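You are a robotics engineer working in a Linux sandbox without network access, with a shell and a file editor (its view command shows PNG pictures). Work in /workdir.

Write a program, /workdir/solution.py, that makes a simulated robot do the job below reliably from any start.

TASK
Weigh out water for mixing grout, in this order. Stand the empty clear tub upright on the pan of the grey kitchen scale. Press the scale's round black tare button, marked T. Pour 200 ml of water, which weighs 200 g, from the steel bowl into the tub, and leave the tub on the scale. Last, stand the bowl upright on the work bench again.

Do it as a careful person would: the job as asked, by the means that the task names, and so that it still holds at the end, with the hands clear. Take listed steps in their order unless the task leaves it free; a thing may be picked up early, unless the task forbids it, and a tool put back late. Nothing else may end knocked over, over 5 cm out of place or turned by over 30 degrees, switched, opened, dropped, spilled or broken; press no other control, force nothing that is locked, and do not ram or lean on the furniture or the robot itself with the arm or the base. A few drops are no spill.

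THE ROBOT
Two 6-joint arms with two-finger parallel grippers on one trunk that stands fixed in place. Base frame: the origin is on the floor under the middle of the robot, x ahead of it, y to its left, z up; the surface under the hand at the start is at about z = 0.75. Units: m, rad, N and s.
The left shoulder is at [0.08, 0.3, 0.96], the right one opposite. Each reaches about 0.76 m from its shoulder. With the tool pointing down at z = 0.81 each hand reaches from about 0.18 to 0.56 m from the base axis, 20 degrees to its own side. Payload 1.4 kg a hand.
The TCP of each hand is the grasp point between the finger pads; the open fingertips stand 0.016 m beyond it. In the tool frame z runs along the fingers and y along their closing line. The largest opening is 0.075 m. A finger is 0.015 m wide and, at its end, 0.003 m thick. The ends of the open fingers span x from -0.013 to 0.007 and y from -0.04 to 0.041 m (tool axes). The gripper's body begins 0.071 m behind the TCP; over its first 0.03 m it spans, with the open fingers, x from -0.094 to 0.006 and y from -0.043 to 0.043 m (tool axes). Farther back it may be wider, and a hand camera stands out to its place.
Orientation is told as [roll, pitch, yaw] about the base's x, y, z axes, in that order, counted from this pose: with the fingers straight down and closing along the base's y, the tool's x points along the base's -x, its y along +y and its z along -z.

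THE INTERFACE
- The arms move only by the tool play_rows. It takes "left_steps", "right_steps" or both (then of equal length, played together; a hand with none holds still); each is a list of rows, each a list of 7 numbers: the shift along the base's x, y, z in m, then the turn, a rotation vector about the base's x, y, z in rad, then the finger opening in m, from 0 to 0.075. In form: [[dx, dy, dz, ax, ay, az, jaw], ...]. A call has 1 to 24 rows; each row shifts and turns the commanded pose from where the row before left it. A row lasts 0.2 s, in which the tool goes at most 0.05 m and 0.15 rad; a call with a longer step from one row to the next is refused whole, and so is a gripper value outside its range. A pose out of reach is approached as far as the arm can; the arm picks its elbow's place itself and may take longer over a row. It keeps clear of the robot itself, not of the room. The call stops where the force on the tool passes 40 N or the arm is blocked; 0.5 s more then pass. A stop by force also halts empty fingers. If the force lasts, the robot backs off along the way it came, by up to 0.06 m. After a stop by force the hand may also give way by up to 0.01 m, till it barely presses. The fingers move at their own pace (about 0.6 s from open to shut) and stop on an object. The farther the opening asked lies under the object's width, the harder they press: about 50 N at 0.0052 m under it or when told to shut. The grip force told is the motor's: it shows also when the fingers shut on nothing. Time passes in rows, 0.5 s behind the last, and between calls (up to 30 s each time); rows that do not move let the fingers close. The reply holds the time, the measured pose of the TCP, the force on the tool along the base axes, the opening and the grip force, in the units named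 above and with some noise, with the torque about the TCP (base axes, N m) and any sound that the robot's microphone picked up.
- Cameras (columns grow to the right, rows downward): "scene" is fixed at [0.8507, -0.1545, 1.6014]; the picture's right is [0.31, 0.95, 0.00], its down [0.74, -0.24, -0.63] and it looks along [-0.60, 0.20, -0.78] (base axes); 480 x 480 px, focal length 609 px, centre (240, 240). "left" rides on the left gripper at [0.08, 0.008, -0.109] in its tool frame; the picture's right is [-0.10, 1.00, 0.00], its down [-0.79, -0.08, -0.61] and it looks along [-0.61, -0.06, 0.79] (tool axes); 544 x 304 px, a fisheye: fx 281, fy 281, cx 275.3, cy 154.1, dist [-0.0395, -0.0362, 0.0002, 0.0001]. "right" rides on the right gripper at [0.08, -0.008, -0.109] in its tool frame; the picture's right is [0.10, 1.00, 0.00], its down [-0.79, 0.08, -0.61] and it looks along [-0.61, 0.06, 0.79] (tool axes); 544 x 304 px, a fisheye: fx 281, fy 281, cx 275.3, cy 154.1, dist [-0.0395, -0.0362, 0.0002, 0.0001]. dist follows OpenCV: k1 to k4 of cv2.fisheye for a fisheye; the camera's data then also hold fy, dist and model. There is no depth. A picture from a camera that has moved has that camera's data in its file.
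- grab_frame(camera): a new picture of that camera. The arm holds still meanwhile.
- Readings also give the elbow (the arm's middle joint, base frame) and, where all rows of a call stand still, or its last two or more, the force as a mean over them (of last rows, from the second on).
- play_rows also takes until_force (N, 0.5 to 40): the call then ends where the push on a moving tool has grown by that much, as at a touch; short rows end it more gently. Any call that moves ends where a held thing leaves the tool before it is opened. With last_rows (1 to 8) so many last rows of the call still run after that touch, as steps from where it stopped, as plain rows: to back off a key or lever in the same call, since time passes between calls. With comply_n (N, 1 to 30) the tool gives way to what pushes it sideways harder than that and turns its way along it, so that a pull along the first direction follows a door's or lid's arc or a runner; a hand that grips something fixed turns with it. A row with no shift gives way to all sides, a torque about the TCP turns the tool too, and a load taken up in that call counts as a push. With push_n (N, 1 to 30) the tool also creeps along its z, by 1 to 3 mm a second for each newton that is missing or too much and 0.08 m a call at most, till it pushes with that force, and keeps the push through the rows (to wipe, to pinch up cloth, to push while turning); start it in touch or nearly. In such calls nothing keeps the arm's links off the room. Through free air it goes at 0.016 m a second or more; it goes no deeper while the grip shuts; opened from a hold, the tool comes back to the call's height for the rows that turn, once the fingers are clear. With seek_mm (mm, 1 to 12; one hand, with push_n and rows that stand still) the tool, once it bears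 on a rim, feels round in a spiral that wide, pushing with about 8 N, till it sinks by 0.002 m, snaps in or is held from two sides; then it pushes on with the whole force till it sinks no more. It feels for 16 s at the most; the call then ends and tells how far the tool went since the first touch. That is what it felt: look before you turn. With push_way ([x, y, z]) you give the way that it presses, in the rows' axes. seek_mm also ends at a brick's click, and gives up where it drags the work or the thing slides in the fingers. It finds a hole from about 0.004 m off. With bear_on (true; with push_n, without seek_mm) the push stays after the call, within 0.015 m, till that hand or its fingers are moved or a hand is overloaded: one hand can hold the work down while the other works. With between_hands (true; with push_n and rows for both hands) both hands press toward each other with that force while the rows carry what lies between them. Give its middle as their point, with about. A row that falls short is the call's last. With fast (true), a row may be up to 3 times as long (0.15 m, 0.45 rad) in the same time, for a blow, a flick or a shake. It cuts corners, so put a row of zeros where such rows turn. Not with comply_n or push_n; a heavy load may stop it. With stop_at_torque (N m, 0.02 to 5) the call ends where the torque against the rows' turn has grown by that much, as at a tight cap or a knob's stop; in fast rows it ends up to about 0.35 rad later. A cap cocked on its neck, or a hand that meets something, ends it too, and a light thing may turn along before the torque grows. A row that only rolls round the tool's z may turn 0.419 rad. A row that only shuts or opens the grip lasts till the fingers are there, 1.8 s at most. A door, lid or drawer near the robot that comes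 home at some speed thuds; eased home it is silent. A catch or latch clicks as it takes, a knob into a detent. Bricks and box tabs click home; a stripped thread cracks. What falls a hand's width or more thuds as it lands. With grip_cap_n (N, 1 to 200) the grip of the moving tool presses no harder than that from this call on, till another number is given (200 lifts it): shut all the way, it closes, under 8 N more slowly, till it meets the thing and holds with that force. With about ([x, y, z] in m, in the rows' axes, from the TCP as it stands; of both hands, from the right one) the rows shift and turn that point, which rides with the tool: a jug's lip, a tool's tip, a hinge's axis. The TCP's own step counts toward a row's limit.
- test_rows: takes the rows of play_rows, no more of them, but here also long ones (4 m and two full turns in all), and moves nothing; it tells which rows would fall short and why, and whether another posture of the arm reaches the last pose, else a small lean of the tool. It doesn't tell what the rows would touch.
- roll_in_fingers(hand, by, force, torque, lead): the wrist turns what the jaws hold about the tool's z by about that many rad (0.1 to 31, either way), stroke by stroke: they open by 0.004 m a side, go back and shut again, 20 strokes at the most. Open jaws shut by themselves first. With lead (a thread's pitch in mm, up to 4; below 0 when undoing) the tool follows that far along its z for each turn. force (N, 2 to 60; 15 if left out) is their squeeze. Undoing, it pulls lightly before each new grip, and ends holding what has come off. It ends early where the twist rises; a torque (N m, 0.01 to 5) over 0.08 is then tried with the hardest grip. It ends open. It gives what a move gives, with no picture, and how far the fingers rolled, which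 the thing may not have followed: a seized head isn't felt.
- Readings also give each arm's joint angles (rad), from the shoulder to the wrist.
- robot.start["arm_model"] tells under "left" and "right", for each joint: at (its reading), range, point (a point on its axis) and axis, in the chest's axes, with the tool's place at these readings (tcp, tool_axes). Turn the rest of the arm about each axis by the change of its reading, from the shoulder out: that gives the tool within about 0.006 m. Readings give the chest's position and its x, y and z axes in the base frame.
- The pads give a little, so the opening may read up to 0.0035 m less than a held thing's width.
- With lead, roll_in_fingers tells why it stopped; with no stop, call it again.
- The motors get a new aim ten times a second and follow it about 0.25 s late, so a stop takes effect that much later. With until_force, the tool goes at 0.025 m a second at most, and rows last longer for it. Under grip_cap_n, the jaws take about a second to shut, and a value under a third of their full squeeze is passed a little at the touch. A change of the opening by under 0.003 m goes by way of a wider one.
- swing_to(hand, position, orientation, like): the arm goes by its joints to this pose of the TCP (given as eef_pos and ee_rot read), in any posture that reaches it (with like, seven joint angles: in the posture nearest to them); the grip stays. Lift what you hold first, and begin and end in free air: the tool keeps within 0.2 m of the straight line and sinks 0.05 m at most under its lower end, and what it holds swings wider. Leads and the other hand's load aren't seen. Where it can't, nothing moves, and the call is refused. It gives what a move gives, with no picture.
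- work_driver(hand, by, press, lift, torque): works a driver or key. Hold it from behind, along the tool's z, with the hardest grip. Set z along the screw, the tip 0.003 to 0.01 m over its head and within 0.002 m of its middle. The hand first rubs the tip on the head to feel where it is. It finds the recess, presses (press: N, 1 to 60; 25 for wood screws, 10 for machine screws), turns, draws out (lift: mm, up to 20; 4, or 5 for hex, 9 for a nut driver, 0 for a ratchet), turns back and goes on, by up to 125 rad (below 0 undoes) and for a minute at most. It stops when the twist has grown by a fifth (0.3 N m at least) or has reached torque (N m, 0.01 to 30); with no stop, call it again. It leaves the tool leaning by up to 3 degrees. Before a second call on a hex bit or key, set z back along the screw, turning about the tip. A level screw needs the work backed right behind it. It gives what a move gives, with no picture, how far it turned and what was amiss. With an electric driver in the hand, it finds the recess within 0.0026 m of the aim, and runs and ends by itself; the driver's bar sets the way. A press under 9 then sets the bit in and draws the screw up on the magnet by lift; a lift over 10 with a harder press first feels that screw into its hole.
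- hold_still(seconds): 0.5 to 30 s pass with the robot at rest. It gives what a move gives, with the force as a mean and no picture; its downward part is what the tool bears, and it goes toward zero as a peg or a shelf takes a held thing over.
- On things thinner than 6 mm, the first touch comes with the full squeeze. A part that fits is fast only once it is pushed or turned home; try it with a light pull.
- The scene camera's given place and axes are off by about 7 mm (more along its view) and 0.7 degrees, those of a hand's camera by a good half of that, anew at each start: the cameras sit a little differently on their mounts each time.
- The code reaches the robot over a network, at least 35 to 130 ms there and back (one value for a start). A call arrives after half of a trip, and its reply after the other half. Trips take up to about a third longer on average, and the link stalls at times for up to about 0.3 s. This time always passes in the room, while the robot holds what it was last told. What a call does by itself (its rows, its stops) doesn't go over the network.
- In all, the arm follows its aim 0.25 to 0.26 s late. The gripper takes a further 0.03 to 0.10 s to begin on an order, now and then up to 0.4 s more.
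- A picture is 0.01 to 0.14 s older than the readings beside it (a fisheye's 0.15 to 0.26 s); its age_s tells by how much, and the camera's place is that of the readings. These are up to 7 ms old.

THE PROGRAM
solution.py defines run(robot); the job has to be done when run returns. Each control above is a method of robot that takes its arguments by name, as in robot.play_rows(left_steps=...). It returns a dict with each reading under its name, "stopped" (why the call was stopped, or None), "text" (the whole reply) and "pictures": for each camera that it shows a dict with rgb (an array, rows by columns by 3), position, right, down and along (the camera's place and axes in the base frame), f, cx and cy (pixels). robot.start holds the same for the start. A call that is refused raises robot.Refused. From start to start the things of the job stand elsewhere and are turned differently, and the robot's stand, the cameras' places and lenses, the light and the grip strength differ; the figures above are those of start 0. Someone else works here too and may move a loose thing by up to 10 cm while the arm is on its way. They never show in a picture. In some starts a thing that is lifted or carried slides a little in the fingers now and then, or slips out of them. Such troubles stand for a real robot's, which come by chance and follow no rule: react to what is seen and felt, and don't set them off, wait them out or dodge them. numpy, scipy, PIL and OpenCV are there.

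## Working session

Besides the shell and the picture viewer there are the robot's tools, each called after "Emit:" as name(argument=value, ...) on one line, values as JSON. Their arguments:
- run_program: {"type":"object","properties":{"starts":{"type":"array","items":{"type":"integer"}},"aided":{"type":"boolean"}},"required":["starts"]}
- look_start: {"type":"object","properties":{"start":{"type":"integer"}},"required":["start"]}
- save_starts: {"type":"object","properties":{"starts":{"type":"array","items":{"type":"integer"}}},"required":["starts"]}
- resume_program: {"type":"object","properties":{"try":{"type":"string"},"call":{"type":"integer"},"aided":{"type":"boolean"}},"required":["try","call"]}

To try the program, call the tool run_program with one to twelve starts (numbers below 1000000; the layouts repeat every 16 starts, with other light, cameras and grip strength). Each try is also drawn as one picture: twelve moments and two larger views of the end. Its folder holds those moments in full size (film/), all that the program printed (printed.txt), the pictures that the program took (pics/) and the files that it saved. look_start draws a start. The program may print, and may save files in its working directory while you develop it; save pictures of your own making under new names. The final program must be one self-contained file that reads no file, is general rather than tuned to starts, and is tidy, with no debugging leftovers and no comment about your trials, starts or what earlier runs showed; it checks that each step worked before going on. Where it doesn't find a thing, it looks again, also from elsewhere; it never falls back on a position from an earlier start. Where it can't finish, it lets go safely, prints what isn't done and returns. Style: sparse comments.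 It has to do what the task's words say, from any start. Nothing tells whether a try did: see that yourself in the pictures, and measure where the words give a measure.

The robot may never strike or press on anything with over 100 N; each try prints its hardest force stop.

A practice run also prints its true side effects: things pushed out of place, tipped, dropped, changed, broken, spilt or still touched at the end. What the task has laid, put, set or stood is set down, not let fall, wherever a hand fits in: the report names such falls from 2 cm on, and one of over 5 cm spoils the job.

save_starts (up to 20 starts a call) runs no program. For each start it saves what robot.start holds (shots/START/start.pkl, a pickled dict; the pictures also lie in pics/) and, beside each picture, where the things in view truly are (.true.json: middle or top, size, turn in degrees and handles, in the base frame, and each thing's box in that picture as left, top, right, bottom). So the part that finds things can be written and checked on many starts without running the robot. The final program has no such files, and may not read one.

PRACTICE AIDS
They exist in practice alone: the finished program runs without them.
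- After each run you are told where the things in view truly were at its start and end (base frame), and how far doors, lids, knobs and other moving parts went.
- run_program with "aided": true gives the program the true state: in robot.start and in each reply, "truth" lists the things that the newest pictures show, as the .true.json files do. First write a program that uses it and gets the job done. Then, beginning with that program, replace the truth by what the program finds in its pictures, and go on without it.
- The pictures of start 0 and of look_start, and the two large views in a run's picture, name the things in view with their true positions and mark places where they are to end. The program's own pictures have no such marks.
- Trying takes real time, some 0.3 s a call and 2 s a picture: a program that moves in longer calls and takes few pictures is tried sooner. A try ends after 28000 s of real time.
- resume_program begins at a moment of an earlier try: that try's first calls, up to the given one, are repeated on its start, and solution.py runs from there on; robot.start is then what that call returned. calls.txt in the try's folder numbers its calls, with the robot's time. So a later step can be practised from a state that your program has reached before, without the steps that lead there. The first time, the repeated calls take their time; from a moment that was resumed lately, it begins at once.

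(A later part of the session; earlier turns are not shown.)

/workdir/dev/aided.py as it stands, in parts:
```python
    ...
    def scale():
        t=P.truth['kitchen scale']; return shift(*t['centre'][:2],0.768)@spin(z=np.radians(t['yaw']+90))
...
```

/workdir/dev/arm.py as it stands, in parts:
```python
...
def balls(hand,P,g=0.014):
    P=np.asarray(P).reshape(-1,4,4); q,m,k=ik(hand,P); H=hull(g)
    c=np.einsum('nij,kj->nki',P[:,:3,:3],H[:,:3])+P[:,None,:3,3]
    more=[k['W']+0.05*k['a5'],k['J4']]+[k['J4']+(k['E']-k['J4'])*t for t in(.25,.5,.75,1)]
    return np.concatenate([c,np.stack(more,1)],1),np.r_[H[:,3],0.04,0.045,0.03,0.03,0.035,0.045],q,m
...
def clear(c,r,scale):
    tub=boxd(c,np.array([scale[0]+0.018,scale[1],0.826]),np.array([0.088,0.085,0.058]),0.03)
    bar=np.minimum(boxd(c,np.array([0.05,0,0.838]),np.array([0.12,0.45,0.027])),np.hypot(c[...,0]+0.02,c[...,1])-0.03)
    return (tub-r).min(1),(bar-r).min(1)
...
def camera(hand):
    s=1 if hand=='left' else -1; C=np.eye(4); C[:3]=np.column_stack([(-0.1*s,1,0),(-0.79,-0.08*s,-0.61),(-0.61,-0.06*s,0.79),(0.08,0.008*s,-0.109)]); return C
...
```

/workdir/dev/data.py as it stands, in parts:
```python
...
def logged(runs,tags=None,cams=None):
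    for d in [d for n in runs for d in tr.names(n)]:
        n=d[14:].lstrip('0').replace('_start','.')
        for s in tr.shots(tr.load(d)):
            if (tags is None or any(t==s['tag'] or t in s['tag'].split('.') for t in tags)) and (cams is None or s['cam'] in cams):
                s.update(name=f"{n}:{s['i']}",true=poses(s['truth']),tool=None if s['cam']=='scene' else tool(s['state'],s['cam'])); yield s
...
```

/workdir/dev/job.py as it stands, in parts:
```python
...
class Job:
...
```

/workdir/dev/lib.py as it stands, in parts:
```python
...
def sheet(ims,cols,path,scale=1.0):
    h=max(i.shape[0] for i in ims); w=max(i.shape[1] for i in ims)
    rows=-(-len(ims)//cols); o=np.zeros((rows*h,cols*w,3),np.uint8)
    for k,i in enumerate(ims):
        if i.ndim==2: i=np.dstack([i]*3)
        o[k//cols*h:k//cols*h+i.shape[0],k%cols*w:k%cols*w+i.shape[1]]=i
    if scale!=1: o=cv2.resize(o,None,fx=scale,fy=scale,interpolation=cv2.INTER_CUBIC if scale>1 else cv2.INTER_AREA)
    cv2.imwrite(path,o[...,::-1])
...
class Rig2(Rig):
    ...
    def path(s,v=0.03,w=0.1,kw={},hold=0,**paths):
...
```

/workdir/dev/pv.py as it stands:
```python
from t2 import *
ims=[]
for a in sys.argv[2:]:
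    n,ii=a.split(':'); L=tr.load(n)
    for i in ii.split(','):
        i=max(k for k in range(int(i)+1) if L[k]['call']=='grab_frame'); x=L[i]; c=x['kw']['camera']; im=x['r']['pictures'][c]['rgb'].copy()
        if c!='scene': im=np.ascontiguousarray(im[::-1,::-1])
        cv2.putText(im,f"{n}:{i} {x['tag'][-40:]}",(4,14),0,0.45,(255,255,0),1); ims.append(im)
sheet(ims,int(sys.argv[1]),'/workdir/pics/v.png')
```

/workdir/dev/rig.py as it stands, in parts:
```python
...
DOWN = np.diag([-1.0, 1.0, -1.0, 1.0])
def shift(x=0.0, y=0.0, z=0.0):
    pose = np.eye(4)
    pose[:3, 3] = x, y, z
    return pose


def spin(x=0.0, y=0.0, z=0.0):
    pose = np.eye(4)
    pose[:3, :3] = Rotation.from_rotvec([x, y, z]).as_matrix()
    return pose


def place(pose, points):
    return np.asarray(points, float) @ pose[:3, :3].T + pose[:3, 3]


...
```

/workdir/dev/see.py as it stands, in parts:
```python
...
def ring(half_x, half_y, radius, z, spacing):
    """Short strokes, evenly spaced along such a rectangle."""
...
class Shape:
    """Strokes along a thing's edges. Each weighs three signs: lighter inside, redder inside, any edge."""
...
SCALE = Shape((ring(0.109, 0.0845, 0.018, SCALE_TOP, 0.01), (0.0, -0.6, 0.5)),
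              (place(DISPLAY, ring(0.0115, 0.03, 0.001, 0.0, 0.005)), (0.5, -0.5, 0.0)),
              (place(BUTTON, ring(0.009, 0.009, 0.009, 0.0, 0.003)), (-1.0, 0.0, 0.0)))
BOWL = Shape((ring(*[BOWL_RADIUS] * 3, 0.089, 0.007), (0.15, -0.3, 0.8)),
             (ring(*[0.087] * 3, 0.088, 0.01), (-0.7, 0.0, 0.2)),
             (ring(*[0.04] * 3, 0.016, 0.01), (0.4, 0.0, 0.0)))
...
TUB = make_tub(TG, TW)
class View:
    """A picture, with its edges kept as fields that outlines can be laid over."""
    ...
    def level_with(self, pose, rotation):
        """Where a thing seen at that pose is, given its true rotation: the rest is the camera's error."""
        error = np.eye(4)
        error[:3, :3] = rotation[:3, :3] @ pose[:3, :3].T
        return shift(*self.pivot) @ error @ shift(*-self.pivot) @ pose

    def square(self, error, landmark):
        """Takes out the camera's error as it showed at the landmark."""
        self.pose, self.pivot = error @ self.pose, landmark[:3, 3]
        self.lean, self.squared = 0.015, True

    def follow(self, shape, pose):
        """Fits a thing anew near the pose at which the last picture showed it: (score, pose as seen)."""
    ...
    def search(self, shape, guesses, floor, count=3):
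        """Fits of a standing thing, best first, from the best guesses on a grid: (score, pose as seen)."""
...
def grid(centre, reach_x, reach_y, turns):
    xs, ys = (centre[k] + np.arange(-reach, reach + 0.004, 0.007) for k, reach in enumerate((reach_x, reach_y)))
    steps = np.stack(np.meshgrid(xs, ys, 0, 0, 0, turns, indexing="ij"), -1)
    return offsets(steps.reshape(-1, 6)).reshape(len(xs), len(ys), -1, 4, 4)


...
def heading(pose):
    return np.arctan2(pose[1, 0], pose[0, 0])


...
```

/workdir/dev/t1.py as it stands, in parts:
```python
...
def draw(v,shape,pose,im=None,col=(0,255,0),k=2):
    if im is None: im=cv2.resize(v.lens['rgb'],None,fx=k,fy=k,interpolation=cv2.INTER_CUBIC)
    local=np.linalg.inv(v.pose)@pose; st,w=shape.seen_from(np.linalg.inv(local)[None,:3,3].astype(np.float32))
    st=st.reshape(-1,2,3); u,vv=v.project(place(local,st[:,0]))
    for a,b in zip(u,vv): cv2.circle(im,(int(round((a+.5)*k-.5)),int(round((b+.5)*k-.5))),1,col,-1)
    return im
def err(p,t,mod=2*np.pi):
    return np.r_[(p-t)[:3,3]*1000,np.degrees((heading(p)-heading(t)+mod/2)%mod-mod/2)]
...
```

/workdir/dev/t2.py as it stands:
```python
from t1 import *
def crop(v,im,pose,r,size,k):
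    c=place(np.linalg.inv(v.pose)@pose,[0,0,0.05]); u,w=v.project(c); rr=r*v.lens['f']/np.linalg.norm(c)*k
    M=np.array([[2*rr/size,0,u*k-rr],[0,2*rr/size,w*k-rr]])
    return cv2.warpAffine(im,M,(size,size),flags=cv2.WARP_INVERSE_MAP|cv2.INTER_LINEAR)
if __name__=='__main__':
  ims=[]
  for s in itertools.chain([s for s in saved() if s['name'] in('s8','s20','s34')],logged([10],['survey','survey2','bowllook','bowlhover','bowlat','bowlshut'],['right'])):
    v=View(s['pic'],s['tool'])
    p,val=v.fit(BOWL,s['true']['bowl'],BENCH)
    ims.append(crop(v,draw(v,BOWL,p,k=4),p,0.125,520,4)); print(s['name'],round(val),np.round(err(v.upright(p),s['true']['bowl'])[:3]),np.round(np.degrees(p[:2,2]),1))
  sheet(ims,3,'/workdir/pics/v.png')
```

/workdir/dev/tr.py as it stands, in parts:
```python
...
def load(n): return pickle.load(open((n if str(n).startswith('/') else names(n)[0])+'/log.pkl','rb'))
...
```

```bash
cd /workdir/dev; python3 pv.py 3 19.24:4,11,14,18,22,26,5,12,15,19,23,27
```

```text
(no output)
```

View /workdir/pics/v.png

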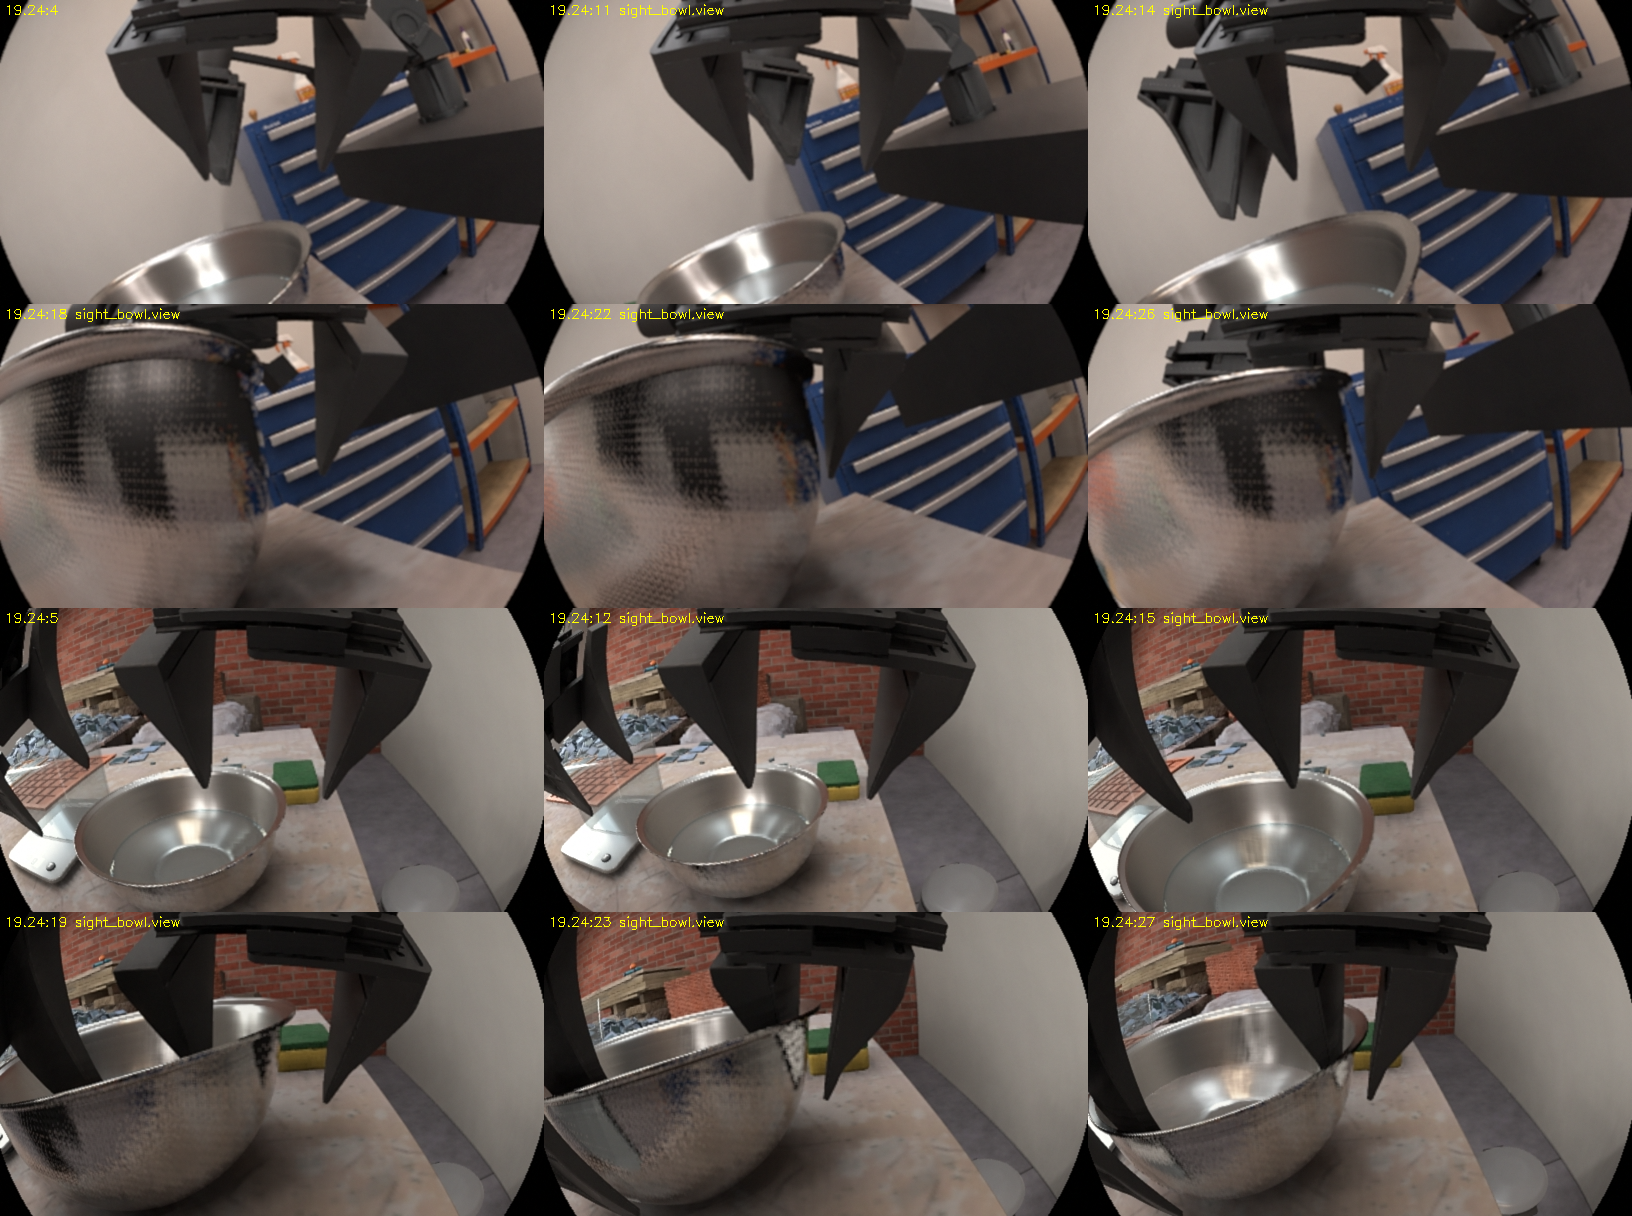

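```bash
cd /workdir/dev; cat > t34.py <<'E'
from t1 import *
import job, time
ims=[]
for n in sys.argv[1:]:
  for s in logged([n],None,['left','right']):
    v=View(s['pic'],s['tool']); T=s['true']['bowl']; T=shift(*T[:3,3])
    fits=v.search(BOWL,grid(T[:2,3],0.04,0.04,[0.0]),on_bench)
    out=[]
    for sc,p in fits[:2]:
        q=v.level_with(p,spin(z=heading(p))); out+=[round(sc),np.round((q-T)[:3,3]*1000),'tilt',np.round(np.degrees(p[:2,2]),1),'|']
    print(s['name'],s['cam'],*out)
    ims.append(draw(v,BOWL,fits[0][1],k=1)[::-1,::-1])
sheet(ims,3,'/workdir/pics/v.png')
E
python3 t34.py 19
```

```text
19.24:4 left 57 [-4. -3. -6.] tilt [3.8 0.9] | 45 [-43. -49. -11.] tilt [-3.5 -3.8] |
19.24:5 right 72 [ 3. 12. -8.] tilt [ 0.4 -3.6] | 42 [-12. -18.  17.] tilt [2.4 0. ] |
19.24:6 left 59 [-5. -7. -8.] tilt [3.5 1.1] | 51 [-83.  25.   7.] tilt [-6.1 -6.4] |
19.24:8 right 70 [ 2. 12. -9.] tilt [-0.5 -4.1] | 29 [ 31. -26.   6.] tilt [ 4.  -3.3] |
19.24:11 left 67 [-2.  1. -4.] tilt [4.5 0.8] | 45 [-22.   4.  -8.] tilt [ 0. -0.] |
19.24:12 right 70 [ 4. 12. -9.] tilt [ 0.  -4.3] | 34 [ 12. -28.  17.] tilt [ 4.8 -2.9] |
19.24:14 left 48 [-17. -27. -15.] tilt [-0.6 -2.1] | 38 [-87. -14.  -6.] tilt [-7.1 -8. ] |
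19.24:15 right 61 [ 1. 11. -7.] tilt [ 2.6 -3. ] | 29 [ 45. -34.   2.] tilt [ 6.3 -4.3] |
19.24:18 left 22 [ -1. -34.  21.] tilt [-1.8  4. ] | 15 [ 26. -30.  25.] tilt [-1.1  3.4] |
19.24:19 right 45 [15. -3.  3.] tilt [ 4.5 -0. ] | 44 [ 38.  16. -14.] tilt [-0.1 -3. ] |
19.24:22 left 20 [ -3. -28.  13.] tilt [-1.2  1.5] | 19 [ -6. -25.  10.] tilt [-2.   1.7] |
19.24:23 right 42 [ 49. -30.   5.] tilt [3.4 1.7] | 40 [11.  7. -3.] tilt [ 1.5 -0. ] |
19.24:26 left 22 [-12. -30.   6.] tilt [ 4.5 -6.2] | 21 [ -9. -21.   2.] tilt [ 2.5 -4.5] |
19.24:27 right 63 [ 3. 12. -6.] tilt [-0.3 -3.8] | 48 [ 4. 24. -8.] tilt [-2.7 -2.6] |
```

View /workdir/pics/v.png

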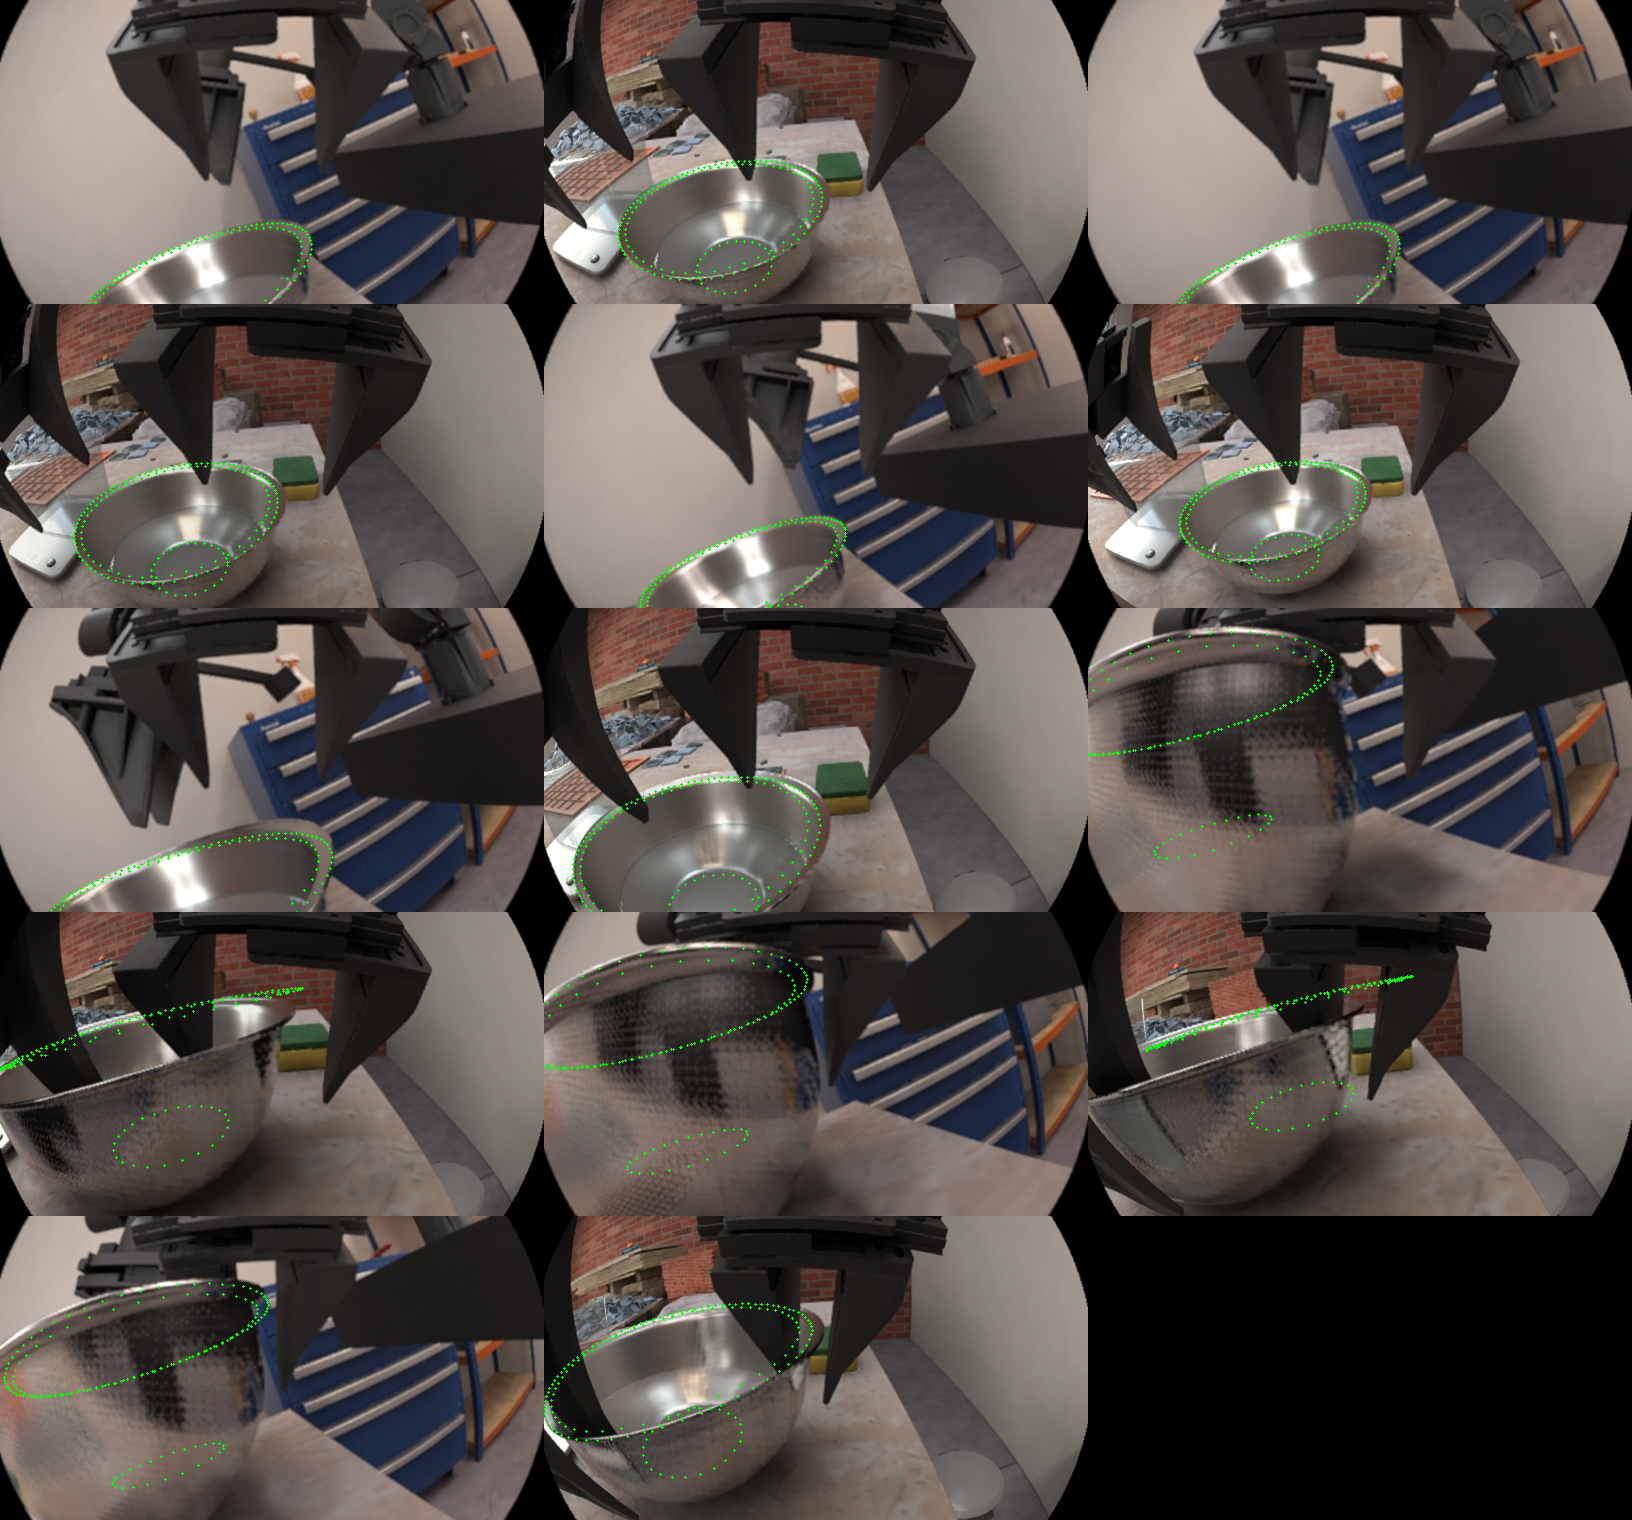

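```bash
cd /workdir/dev; cat > t35.py <<'E'
from t1 import *
import job, time
S=[s for s in logged(['16','17','18'],['sight_bowl'],['left','right'])]+[s for s in logged(['19'],None,['left','right']) if s['i']<16]+list(logged(['13.24','13.3','13.4'],['take_bowl'],['right']))[:1]+[s for s in logged(['13.3','13.4'],['take_bowl'],['right'])]
S.sort(key=lambda s:(s['cam'],s['name'].split('.')[1].split(':')[0]))
V=[View(s['pic'],s['tool']) for s in S]
def mk(r,w0,w1,w2,z=0.088): return Shape((ring(*[0.094]*3,0.089,0.007),w0),(ring(*[r]*3,z,0.01),w1),(ring(*[0.04]*3,0.016,0.01),w2))
M=[BOWL,mk(0.085,(0,0,1),(-0.3,0,0.5),(0.3,0,0)),mk(0.087,(0,0,1),(0,0,0.6),(0,0,0)),mk(0.085,(0,-0.2,1),(-0.7,0,0.3),(0,0,0)),mk(0.083,(0,0,1),(-0.3,0,0.5),(0,0,0))]
for s,v in zip(S,V):
    T=shift(*s['true']['bowl'][:3,3]); out=[]
    for m in M:
        sc,p=v.search(m,grid(T[:2,3],0.03,0.03,[0.0]),on_bench,2)[0]
        q=v.level_with(p,spin(z=heading(p))); out.append('%3d (%3d %3d %3d)'%(sc,*np.round((q-T)[:3,3]*1000)))
    print('%-10s'%s['name'],s['cam'][0],*out,sep=' | ',flush=True)
E
python3 t35.py; python3 - <<'E'
import sys; sys.path.insert(0,'/workdir/dev')
from t1 import *
s=[s for s in logged(['19'],None,['right']) if s['i']==5][0]
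v=View(s['pic'],s['tool']); T=shift(*s['true']['bowl'][:3,3]); sc,p=v.search(BOWL,grid(T[:2,3],0.03,0.03,[0.0]),on_bench,2)[0]
im=draw(v,BOWL,p,k=5)[::-1,::-1][700:1520,300:1550]
cv2.imwrite('/workdir/pics/v.png',im[...,::-1])
E
```

```text
18.24:14   | l |  46 (-12 -12 -10) |  48 (-13 -13  -9) |  45 (-10 -23 -18) |  49 (-12 -13  -9) |  52 (-14 -16  -9)
19.24:4    | l |  58 ( -4  -4  -6) |  56 (-81  26   7) |  63 (  2 -10 -11) |  62 (-11 -17 -11) |  64 ( -3  -2  -2)
19.24:6    | l |  58 ( -5  -7  -8) |  68 ( -4  -5  -4) |  60 ( -8 -16 -11) |  62 (-11 -16 -11) |  66 ( -3  -2  -2)
19.24:11   | l |  72 ( -1   2  -3) |  71 (  4  -5  -9) |  68 (  4  -4  -9) |  80 (  0   5  -1) |  67 (  5  -4  -8)
19.24:14   | l |  49 (-17 -27 -14) |  61 ( -6  -1   0) |  53 ( -7 -21 -14) |  48 (-24 -40 -18) |  60 ( -8  -6  -2)
16.3:36    | l |  50 ( -9  -4  -4) |  58 (-11 -10  -5) |  56 ( -9  -6  -1) |  57 (-12  -9  -4) |  62 (-11  -9  -4)
17.3:36    | l |  47 ( -9  -3  -4) |  57 (-12 -10  -5) |  59 ( -9  -5  -1) |  54 (-13 -12  -7) |  61 (-10  -8  -3)
18.24:12   | r |  57 ( -2  11  -4) |  62 (  5   2  -5) |  61 (  6   2  -6) |  71 ( -2  10  -2) |  77 ( -4   3  -1)
19.24:5    | r |  72 (  3  12  -8) |  66 (  0   7  -2) |  74 (  1   7  -3) |  82 (  2  11  -9) |  78 (  3  11 -10)
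19.24:8    | r |  69 (  3  12  -9) |  66 (  3  13  -6) |  75 (  1   7  -3) |  82 (  2  11  -9) |  77 (  3  11 -10)
19.24:12   | r |  69 (  4  12  -9) |  65 (  2   8  -1) |  69 (  6  14  -7) |  76 (  4  12 -10) |  72 (  5  11 -10)
19.24:15   | r |  60 (  1  11  -7) |  69 (  1  11  -7) |  67 (  7   5  -7) |  72 (  2  11  -8) |  64 (  3  11  -8)
13.24:66   | r | 117 ( -1   3  -2) |  98 (  0   2  -1) |  98 ( -1   2  -2) | 101 (  0   2  -1) |  82 (  0   2  -1)
16.3:11    | r |  72 ( -1   4  -1) |  76 (  6  -4  -1) |  70 (  7  -4  -2) |  83 ( -3   3   1) |  87 ( -1  -3   4)
16.3:34    | r |  62 ( 10   2 -10) |  71 (  6  -4  -1) |  69 (  6  -4  -2) |  70 (  2   2  -2) |  79 (  0  -4   3)
17.3:11    | r |  70 (  0   4  -2) |  76 (  7  -4   0) |  71 (  8  -4  -1) |  87 (  4   3  -4) |  90 ( -1  -3   4)
17.3:34    | r |  61 (  9   3  -9) |  70 (  7  -4  -1) |  66 (  8  -4  -2) |  75 ( -2   3   1) |  79 (  0  -3   3)
13.3:66    | r | 111 ( -1  -2   2) | 104 (  0  -2   4) | 101 (  0  -2   3) | 108 (  0  -2   4) |  90 (  2   6  -5)
13.3:98    | r |  19 ( 22 -20 -17) |  22 ( 33 -40 -16) |  20 ( 27 -31 -16) |  25 ( 27 -36 -14) |  28 ( 29 -37 -15)
13.3:104   | r |  30 ( 53  12  -9) |  28 ( 33  18 -20) |  30 ( 47  28 -26) |  24 (-10 -16 -16) |  26 ( 16 -16 -29)
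13.3:112   | r |  41 ( -9  19 -12) |  49 ( 15  41 -12) |  51 ( 14  43 -11) |  49 (  3  29 -26) |  49 ( 13  41 -14)
13.3:120   | r |  36 ( 67 -70 -18) |  41 ( 67 -69 -20) |  30 ( 16 -20 -16) |  44 ( 69 -69 -20) |  44 ( 63 -72 -21)
13.3:128   | r |  32 ( 40   2 -24) |  25 (-33  36 -12) |  32 ( 14  32 -21) |  35 ( 36  -6 -22) |  29 (  1  47  -9)
13.4:68    | r | 120 ( -5  -5   4) | 101 ( -6  -5   7) |  93 ( -6  -5   6) | 116 ( -6  -5   7) |  82 (  2  -6  -3)
```

View /workdir/pics/v.png

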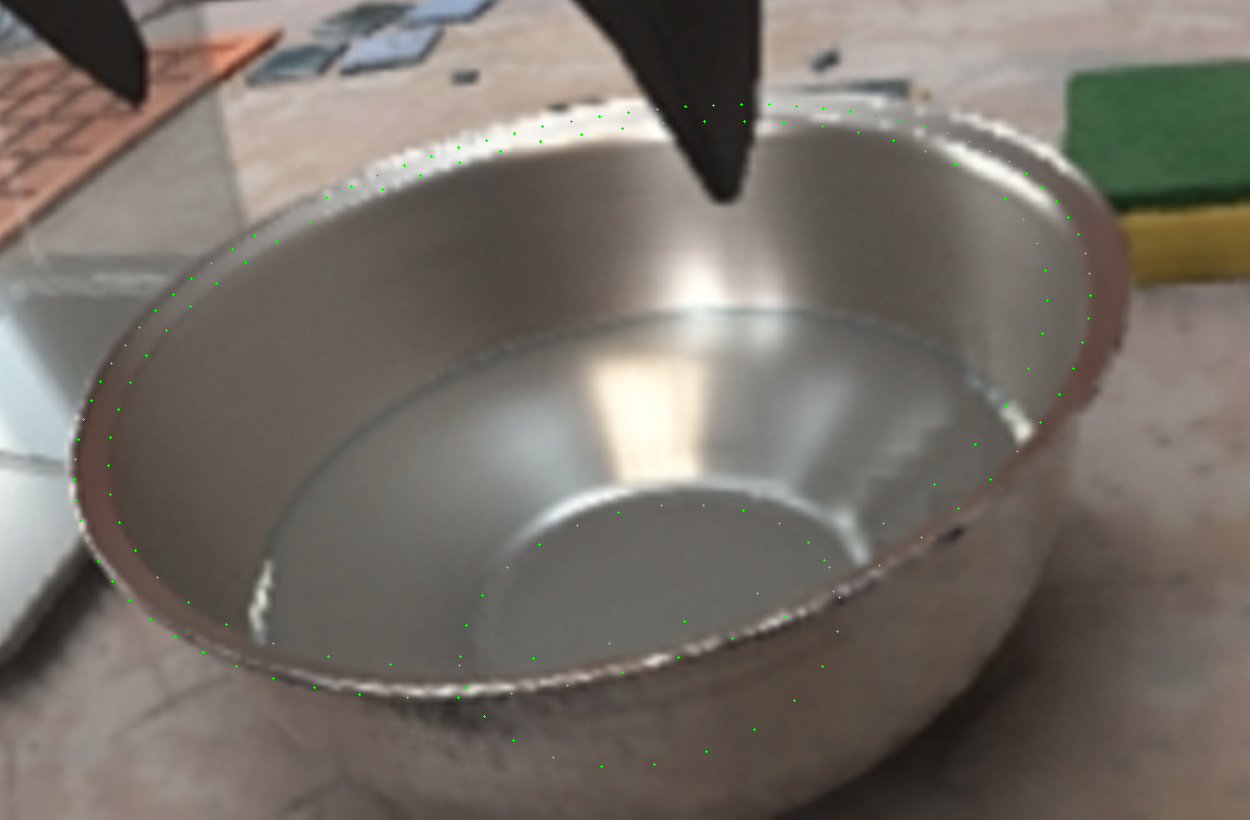

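```bash
cd /workdir/dev; cat > t36.py <<'E'
from arm import *
import job
def rh(bearing,lean,ahead,above,roll=0.2):
    return spin(z=bearing+np.pi/2)@shift(ahead,-0.086,0.09+above)@spin(x=roll)@spin(y=-lean)@DOWN
def inview(hand,P,B):
    a=np.linspace(0,2*np.pi,40,endpoint=False); l=place(np.linalg.inv(P@camera(hand))@B,np.c_[0.094*np.cos(a),0.094*np.sin(a),0*a+0.09])
    rr=np.hypot(l[:,0],l[:,1]); th=np.arctan2(rr,l[:,2]); th=th*(1-0.0395*th**2-0.0362*th**4); u=281*th*l[:,0]/rr; v=281*th*l[:,1]/rr
    return ((np.abs(u)<260)&(np.abs(v)<150)).mean()
for s in [(0.42,-0.02),(0.42,-0.07),(0.47,-0.07),(0.52,-0.02),(0.52,-0.07)]:
  for d in ((0,0),(0.018,-0.018),(-0.025,0)):
    B=shift(max(0.378,s[0]-0.1)+d[0],s[1]-0.235+d[1],0.75)@spin(z=-0.55); o=[]
    for lean,ahead,above in((0.92,0.015,-0.045),(0.92,0.015,0.13),(0.6,-0.04,0.07),(0.5,-0.04,0.07),(0.4,-0.03,0.07),(0.3,-0.03,0.06)):
        P=B@rh(-2.72,lean,ahead,above); c,r,q,m=balls('left',P,0.06); tub,bar=clear(c,r,s); o.append('j%5.2f t%3d b%3d v%.2f'%(m[0],tub[0]*1000,bar[0]*1000,inview('left',P,B)))
    print(s,d,*o,sep=' | ')
for lean,ahead,above in((0.25,-0.025,0.06),(0.3,-0.03,0.06)): print(inview('right',rh(-1.05,lean,ahead,above),np.eye(4)))
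E
python3 t36.py
```

```text
(0.42, -0.02) | (0, 0) | j 1.12 t 37 b 43 v0.65 | j 0.92 t 85 b123 v0.00 | j 0.92 t 62 b 92 v0.72 | j 0.74 t 75 b 93 v0.75 | j 0.33 t 88 b 93 v0.72 | j-0.10 t 92 b 87 v0.80
(0.42, -0.02) | (0.018, -0.018) | j 1.03 t 36 b 59 v0.65 | j 0.70 t 85 b132 v0.00 | j 0.72 t 56 b107 v0.72 | j 0.45 t 69 b108 v0.75 | j-0.15 t 84 b107 v0.72 | j-0.32 t 88 b102 v0.80
(0.42, -0.02) | (-0.025, 0) | j 1.15 t 59 b 19 v0.65 | j 1.01 t 98 b106 v0.00 | j 0.96 t 78 b 72 v0.72 | j 0.78 t 89 b 73 v0.75 | j 0.50 t103 b 72 v0.72 | j-0.01 t106 b 66 v0.80
(0.42, -0.07) | (0, 0) | j 0.88 t 37 b 43 v0.65 | j 0.44 t 85 b118 v0.00 | j 0.46 t 62 b 92 v0.72 | j-0.07 t 75 b 93 v0.75 | j-0.36 t 88 b 93 v0.72 | j-0.54 t 92 b 87 v0.80
(0.42, -0.07) | (0.018, -0.018) | j 0.63 t 36 b 59 v0.65 | j-0.10 t 85 b123 v0.00 | j-0.09 t 56 b107 v0.72 | j-0.29 t 69 b108 v0.75 | j-0.58 t 84 b107 v0.72 | j-0.76 t 88 b102 v0.80
(0.42, -0.07) | (-0.025, 0) | j 0.97 t 59 b 19 v0.65 | j 0.59 t 98 b106 v0.00 | j 0.60 t 78 b 72 v0.72 | j 0.14 t 89 b 73 v0.75 | j-0.28 t103 b 72 v0.72 | j-0.46 t106 b 66 v0.80
(0.47, -0.07) | (0, 0) | j 0.88 t 82 b 43 v0.65 | j 0.44 t115 b118 v0.00 | j 0.46 t 97 b 92 v0.72 | j-0.07 t107 b 93 v0.75 | j-0.36 t120 b 93 v0.72 | j-0.54 t124 b 87 v0.80
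(0.47, -0.07) | (0.018, -0.018) | j 0.63 t 74 b 59 v0.65 | j-0.10 t109 b123 v0.00 | j-0.09 t 85 b107 v0.72 | j-0.29 t 96 b108 v0.75 | j-0.58 t110 b107 v0.72 | j-0.76 t115 b102 v0.80
(0.47, -0.07) | (-0.025, 0) | j 0.97 t105 b 19 v0.65 | j 0.59 t133 b106 v0.00 | j 0.60 t118 b 72 v0.72 | j 0.14 t127 b 73 v0.75 | j-0.28 t139 b 72 v0.72 | j-0.46 t143 b 66 v0.80
(0.52, -0.02) | (0, 0) | j 1.05 t 89 b 82 v0.65 | j 0.74 t120 b144 v0.00 | j 0.76 t104 b127 v0.72 | j 0.52 t114 b128 v0.75 | j-0.10 t126 b127 v0.72 | j-0.26 t130 b122 v0.80
(0.52, -0.02) | (0.018, -0.018) | j 0.88 t 81 b100 v0.65 | j 0.43 t114 b148 v0.00 | j 0.45 t 91 b142 v0.72 | j-0.06 t102 b141 v0.75 | j-0.32 t116 b139 v0.72 | j-0.49 t120 b133 v0.80
(0.52, -0.02) | (-0.025, 0) | j 1.09 t113 b 59 v0.65 | j 0.86 t139 b136 v0.00 | j 0.87 t125 b106 v0.72 | j 0.67 t134 b107 v0.75 | j 0.07 t145 b106 v0.72 | j-0.16 t149 b101 v0.80
(0.52, -0.07) | (0, 0) | j 0.69 t 89 b 82 v0.65 | j-0.05 t120 b137 v0.00 | j-0.04 t104 b127 v0.72 | j-0.24 t114 b128 v0.75 | j-0.52 t126 b126 v0.72 | j-0.69 t130 b122 v0.80
(0.52, -0.07) | (0.018, -0.018) | j 0.29 t 81 b 96 v0.65 | j-0.28 t114 b141 v0.00 | j-0.27 t 91 b133 v0.72 | j-0.47 t102 b133 v0.75 | j-0.75 t116 b130 v0.72 | j-0.92 t120 b126 v0.80
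(0.52, -0.07) | (-0.025, 0) | j 0.81 t113 b 59 v0.65 | j 0.29 t139 b125 v0.00 | j 0.32 t125 b106 v0.72 | j-0.13 t134 b107 v0.75 | j-0.42 t145 b106 v0.72 | j-0.60 t149 b101 v0.80
0.85
0.875
```

```bash
cd /workdir/dev; cat > t37.py <<'E'
from t1 import *
import job, time
J=job.Job.__new__(job.Job)
for n,ii in (('16',(49,)),('17',(49,71,123))):
    S={s['i']:s for s in logged([n],None,['right'])}
    for i in ii:
        i=max(k for k in S if k<=i); s=S[i]; v=View(s['pic'],s['tool']); J.scale=s['true']['scale']
        t0=time.time(); sc,seen=v.search(SCALE,grid((0.42,-0.02),0.03,0.03,np.arange(-0.1,0.11,0.1)),on_bench,1)[0]
        v.square(J.scale@np.linalg.inv(seen),J.scale); T=s['true']['tub']; t=time.time()
        f=v.search(TUB,grid(T[:2,3],0.1,0.1,heading(T)+np.arange(-0.3,0.31,0.15)),J.floor,4)
        print(n,i,round(sc),'%.1fs %.1fs'%(t-t0,time.time()-t),[(round(a),np.round(err(p,T,np.pi)).astype(int).tolist()) for a,p in f], 'follow',round(v.follow(TUB,T)[0]),[round(v.follow(TUB,shift(*d)@T)[0]) for d in((0.05,0),(-0.05,0),(0,0.05),(0,-0.05),(0.04,0.04),(-0.05,0.05))])
E
python3 t37.py
```

```text
16 49 73 0.2s 1.0s [(29, [1, 10, 3, -1]), (25, [1, -9, 1, 4]), (24, [0, -9, 1, 4]), (17, [-73, 69, 4, 17])] follow 25 [7, 6, 12, 14, 4, 9]
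17 49 109 0.1s 1.1s [(35, [0, 1, 3, -2]), (25, [-42, 9, 2, -3]), (25, [-70, -1, -1, 18]), (21, [-78, 78, 1, -9])] follow 29 [10, 15, 14, 20, 5, 6]
17 71 102 0.1s 0.8s [(34, [-84, 11, 3, -3]), (29, [-3, -8, 4, 3]), (27, [-86, -8, 4, 8]), (22, [-83, -57, 0, 8])] follow 30 [11, 8, 8, 16, 6, 8]
17 123 101 0.1s 0.9s [(46, [3, 9, -3, 0]), (27, [-72, 16, 11, -14]), (25, [-78, -7, 3, -12]), (23, [-70, -3, -1, 17])] follow 40 [13, 20, 15, 15, 6, 13]
```

```bash
cd /workdir/dev; python3 - <<'E'
from data import *
for n in ('13.3','13.4','13.13','13.24'):
    L=tr.load(n); print(n)
    for i,x in enumerate(L[:80]):
        if x['call']=='play_rows' and ('carry_tub' in x['tag'] or 'watch' in x['tag']) and 'reach' not in x['tag']:
            t=x['truth'].get('reject tub'); s=x['truth'].get('kitchen scale'); r=x['r']
            if t and s: print('  ',i,r['t'],x['tag'][-14:],len(x['kw'].get('left_steps',[])),np.round((np.array(t['centre'])-s['centre']-[0.018,0,0.067])*1000),t['tilt'],t['yaw'],'tcp',np.round((np.array(r['left_eef_pos'])-t['centre'])*1000),r['left_contact_force'],r['left_finger_gap'])
E
```

```text
13.3
   19 45.0 _tub.carry_tub 1 [-101.  227.  -18.] 0 121.0 tcp [-38.  65.  23.] [-0.1, 0.4, 0.9] 0.0137
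   20 47.0 _tub.carry_tub 7 [-117.  232.   31.] 4 121.0 tcp [-35.  64.  27.] [-0.5, 0.5, -5.6] 0.0137
   21 48.2 _tub.carry_tub 3 [-106.  231.   43.] 1 121.0 tcp [-36.  64.  25.] [0.3, -0.3, -4.9] 0.0137
   27 56.9 _tub.carry_tub 17 [ 9. 15. 38.] 5 91.0 tcp [ 0. 68. 30.] [-9.0, 5.6, -4.9] 0.0136
   33 62.7 _tub.carry_tub 3 [ 6.  9. 30.] 3 91.0 tcp [ 0. 68. 27.] [0.2, 0.1, -1.8] 0.0136
   34 63.5 _tub.carry_tub 1 [ 0. -1. 30.] 1 91.0 tcp [ 0. 69. 25.] [1.6, -1.4, -2.8] 0.0136
   35 66.7 _tub.carry_tub 13 [  6. -12.   1.] 1 90.0 tcp [ 2. 67. 23.] [-0.5, 0.2, 4.4] 0.0136
   36 68.7 _tub.carry_tub 1 [  6. -11.  -0.] 0 90.0 tcp [ 2. 66. 24.] [0.9, 0.0, -0.1] 0.0603
   37 70.5 tub.watch.rise 6 [  6. -11.  -0.] 0 90.0 tcp [  1.  68. 115.] [-0.3, 0.4, -3.4] 0.0603
   38 72.7 tand_tub.watch 8 [  6. -11.  -0.] 0 90.0 tcp [-111.  222.  142.] [3.0, -1.7, 0.1] 0.0
   54 103.1 ork.tare.watch 11 [  6. -11.  -0.] 0 90.0 tcp [-111.  223.  142.] [2.9, -0.8, 0.2] 0.0
   79 128.6 tand_tub.watch 6 [  6. -11.  -0.] 0 90.0 tcp [-111.  223.  142.] [0.7, 0.0, 0.1] 0.0
13.4
   19 44.0 _tub.carry_tub 1 [-82. 322. -18.] 0 71.0 tcp [12. 76. 26.] [-0.4, 0.0, 2.0] 0.014
   20 46.0 _tub.carry_tub 7 [-88. 324.  26.] 2 72.0 tcp [12. 75. 27.] [0.4, 0.1, -5.5] 0.0138
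   21 47.1 _tub.carry_tub 3 [-83. 325.  40.] 1 72.0 tcp [12. 75. 29.] [0.4, 0.4, -5.0] 0.0138
   27 56.4 _tub.carry_tub 21 [ 1. 27. 38.] 6 89.0 tcp [-13.  57.  40.] [-6.3, 3.2, -3.1] 0.0138
   33 62.3 _tub.carry_tub 3 [-6. 13. 16.] 5 90.0 tcp [-13.  58.  40.] [6.3, -3.0, -3.2] 0.0138
   34 63.3 _tub.carry_tub 2 [ 1.  1. 32.] 1 90.0 tcp [-14.  59.  36.] [4.3, -2.5, -4.2] 0.0138
   35 67.0 _tub.carry_tub 16 [ 9. -6. -0.] 0 89.0 tcp [-10.  57.  32.] [4.4, -2.6, 3.5] 0.0137
   36 68.2 _tub.carry_tub 1 [ 9. -6. -0.] 0 89.0 tcp [-11.  56.  28.] [-2.7, 1.5, 0.3] 0.0603
   37 69.8 tub.watch.rise 5 [ 9. -6. -0.] 0 89.0 tcp [-12.  56. 114.] [-3.6, 2.7, -2.2] 0.0603
   38 71.9 tand_tub.watch 8 [ 9. -6. -0.] 0 89.0 tcp [-124.  215.  139.] [4.8, -1.4, 0.9] 0.0
   56 103.9 ork.tare.watch 11 [ 9. -6. -0.] 0 89.0 tcp [-124.  215.  140.] [2.1, -0.7, 1.3] 0.0
13.13
   19 44.4 _tub.carry_tub 1 [-85. 242. -18.] 0 108.0 tcp [-28.  73.  24.] [-0.6, -0.7, 0.6] 0.0144
   20 46.5 _tub.carry_tub 7 [-104.  250.   28.] 4 107.0 tcp [-24.  70.  28.] [-0.4, 0.3, -6.7] 0.0143
   21 47.7 _tub.carry_tub 3 [-90. 248.  42.] 1 107.0 tcp [-26.  70.  26.] [1.7, -0.1, -6.0] 0.0143
   27 55.2 _tub.carry_tub 17 [16. 12. 38.] 2 92.0 tcp [-8. 75. 26.] [-4.2, 3.8, -3.8] 0.0143
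   33 60.0 _tub.carry_tub 3 [10. 14. 21.] 4 93.0 tcp [-7. 74. 31.] [-4.6, 3.5, -4.1] 0.0143
   34 60.9 _tub.carry_tub 1 [ 9.  5. 24.] 3 93.0 tcp [-7. 74. 30.] [-7.9, 7.7, -3.4] 0.0143
   35 64.1 _tub.carry_tub 13 [21. -7. -0.] 0 93.0 tcp [-8. 76. 25.] [2.1, -0.4, 7.2] 0.0143
   36 65.2 _tub.carry_tub 1 [21. -7. -0.] 0 93.0 tcp [-8. 75. 15.] [0.5, 0.2, 1.4] 0.0597
   37 67.0 tub.watch.rise 6 [21. -7. -0.] 0 93.0 tcp [-10.  76. 111.] [-4.9, 4.3, -4.2] 0.0597
   38 69.3 tand_tub.watch 8 [21. -7. -0.] 0 93.0 tcp [-130.  220.  141.] [5.7, -3.7, 2.5] 0.0001
   47 82.3 tand_tub.watch 2 [21. -7. -0.] 0 93.0 tcp [-130.  220.  141.] [1.5, -1.9, 0.1] 0.0001
   64 107.1 _tub.carry_tub 1 [21.  0. -0.] 0 93.0 tcp [ 4. 80. 29.] [-2.3, 1.4, 0.6] 0.0148
   65 108.8 _tub.carry_tub 5 [ 6. 15. 10.] 6 93.0 tcp [ 7. 77. 37.] [4.6, -5.3, -3.3] 0.0149
   66 110.2 _tub.carry_tub 4 [18.  8. 31.] 2 93.0 tcp [ 6. 77. 34.] [1.3, -1.6, -4.5] 0.0149
   72 115.1 _tub.carry_tub 4 [ 3.  2. 44.] 1 92.0 tcp [ 4. 77. 31.] [3.0, -2.3, -3.3] 0.0149
   78 119.2 _tub.carry_tub 2 [ 0.  2. 39.] 2 91.0 tcp [ 5. 76. 31.] [3.0, -2.3, -2.9] 0.0149
   79 120.0 _tub.carry_tub 1 [-1. -1. 39.] 2 91.0 tcp [ 5. 76. 30.] [0.4, 1.6, -3.9] 0.0149
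13.24
   19 44.4 _tub.carry_tub 1 [-132.  197.  -17.] 1 86.0 tcp [-1. 76. 25.] [-1.6, -0.1, 1.2] 0.0142
   20 46.4 _tub.carry_tub 7 [-143.  217.   -2.] 15 85.0 tcp [ 2. 60. 62.] [-3.4, 0.1, -5.8] 0.0159
   21 47.6 _tub.carry_tub 3 [-134.  225.    3.] 21 85.0 tcp [ 0. 52. 66.] [0.3, -1.0, -5.2] 0.0155
   27 56.7 _tub.carry_tub 19 [ 0. 12. 33.] 5 89.0 tcp [-3. 69. 51.] [-5.0, 3.3, -3.2] 0.0154
   33 62.3 _tub.carry_tub 2 [-4.  9. 21.] 4 90.0 tcp [-2. 72. 49.] [-1.7, -0.8, -2.6] 0.0154
   34 63.3 _tub.carry_tub 2 [-1.  1. 27.] 1 91.0 tcp [-3. 74. 47.] [2.6, -1.2, -6.0] 0.0154
   35 66.7 _tub.carry_tub 14 [ 9. -8.  4.] 3 91.0 tcp [-6. 76. 41.] [-0.2, 1.1, 5.2] 0.0154
   36 68.0 _tub.carry_tub 1 [11. -9. -0.] 0 91.0 tcp [-6. 74. 39.] [-0.4, 0.9, 1.7] 0.0596
   37 69.6 tub.watch.rise 5 [11. -9. -0.] 0 91.0 tcp [ -4.  74. 116.] [0.1, -0.5, -2.6] 0.0596
   38 72.0 tand_tub.watch 9 [11. -9. -0.] 0 91.0 tcp [-121.  215.  142.] [1.3, -0.9, -1.3] 0.0
   54 103.3 ork.tare.watch 11 [11. -9. -0.] 0 91.0 tcp [-121.  216.  143.] [0.5, -0.1, -0.4] 0.0
```

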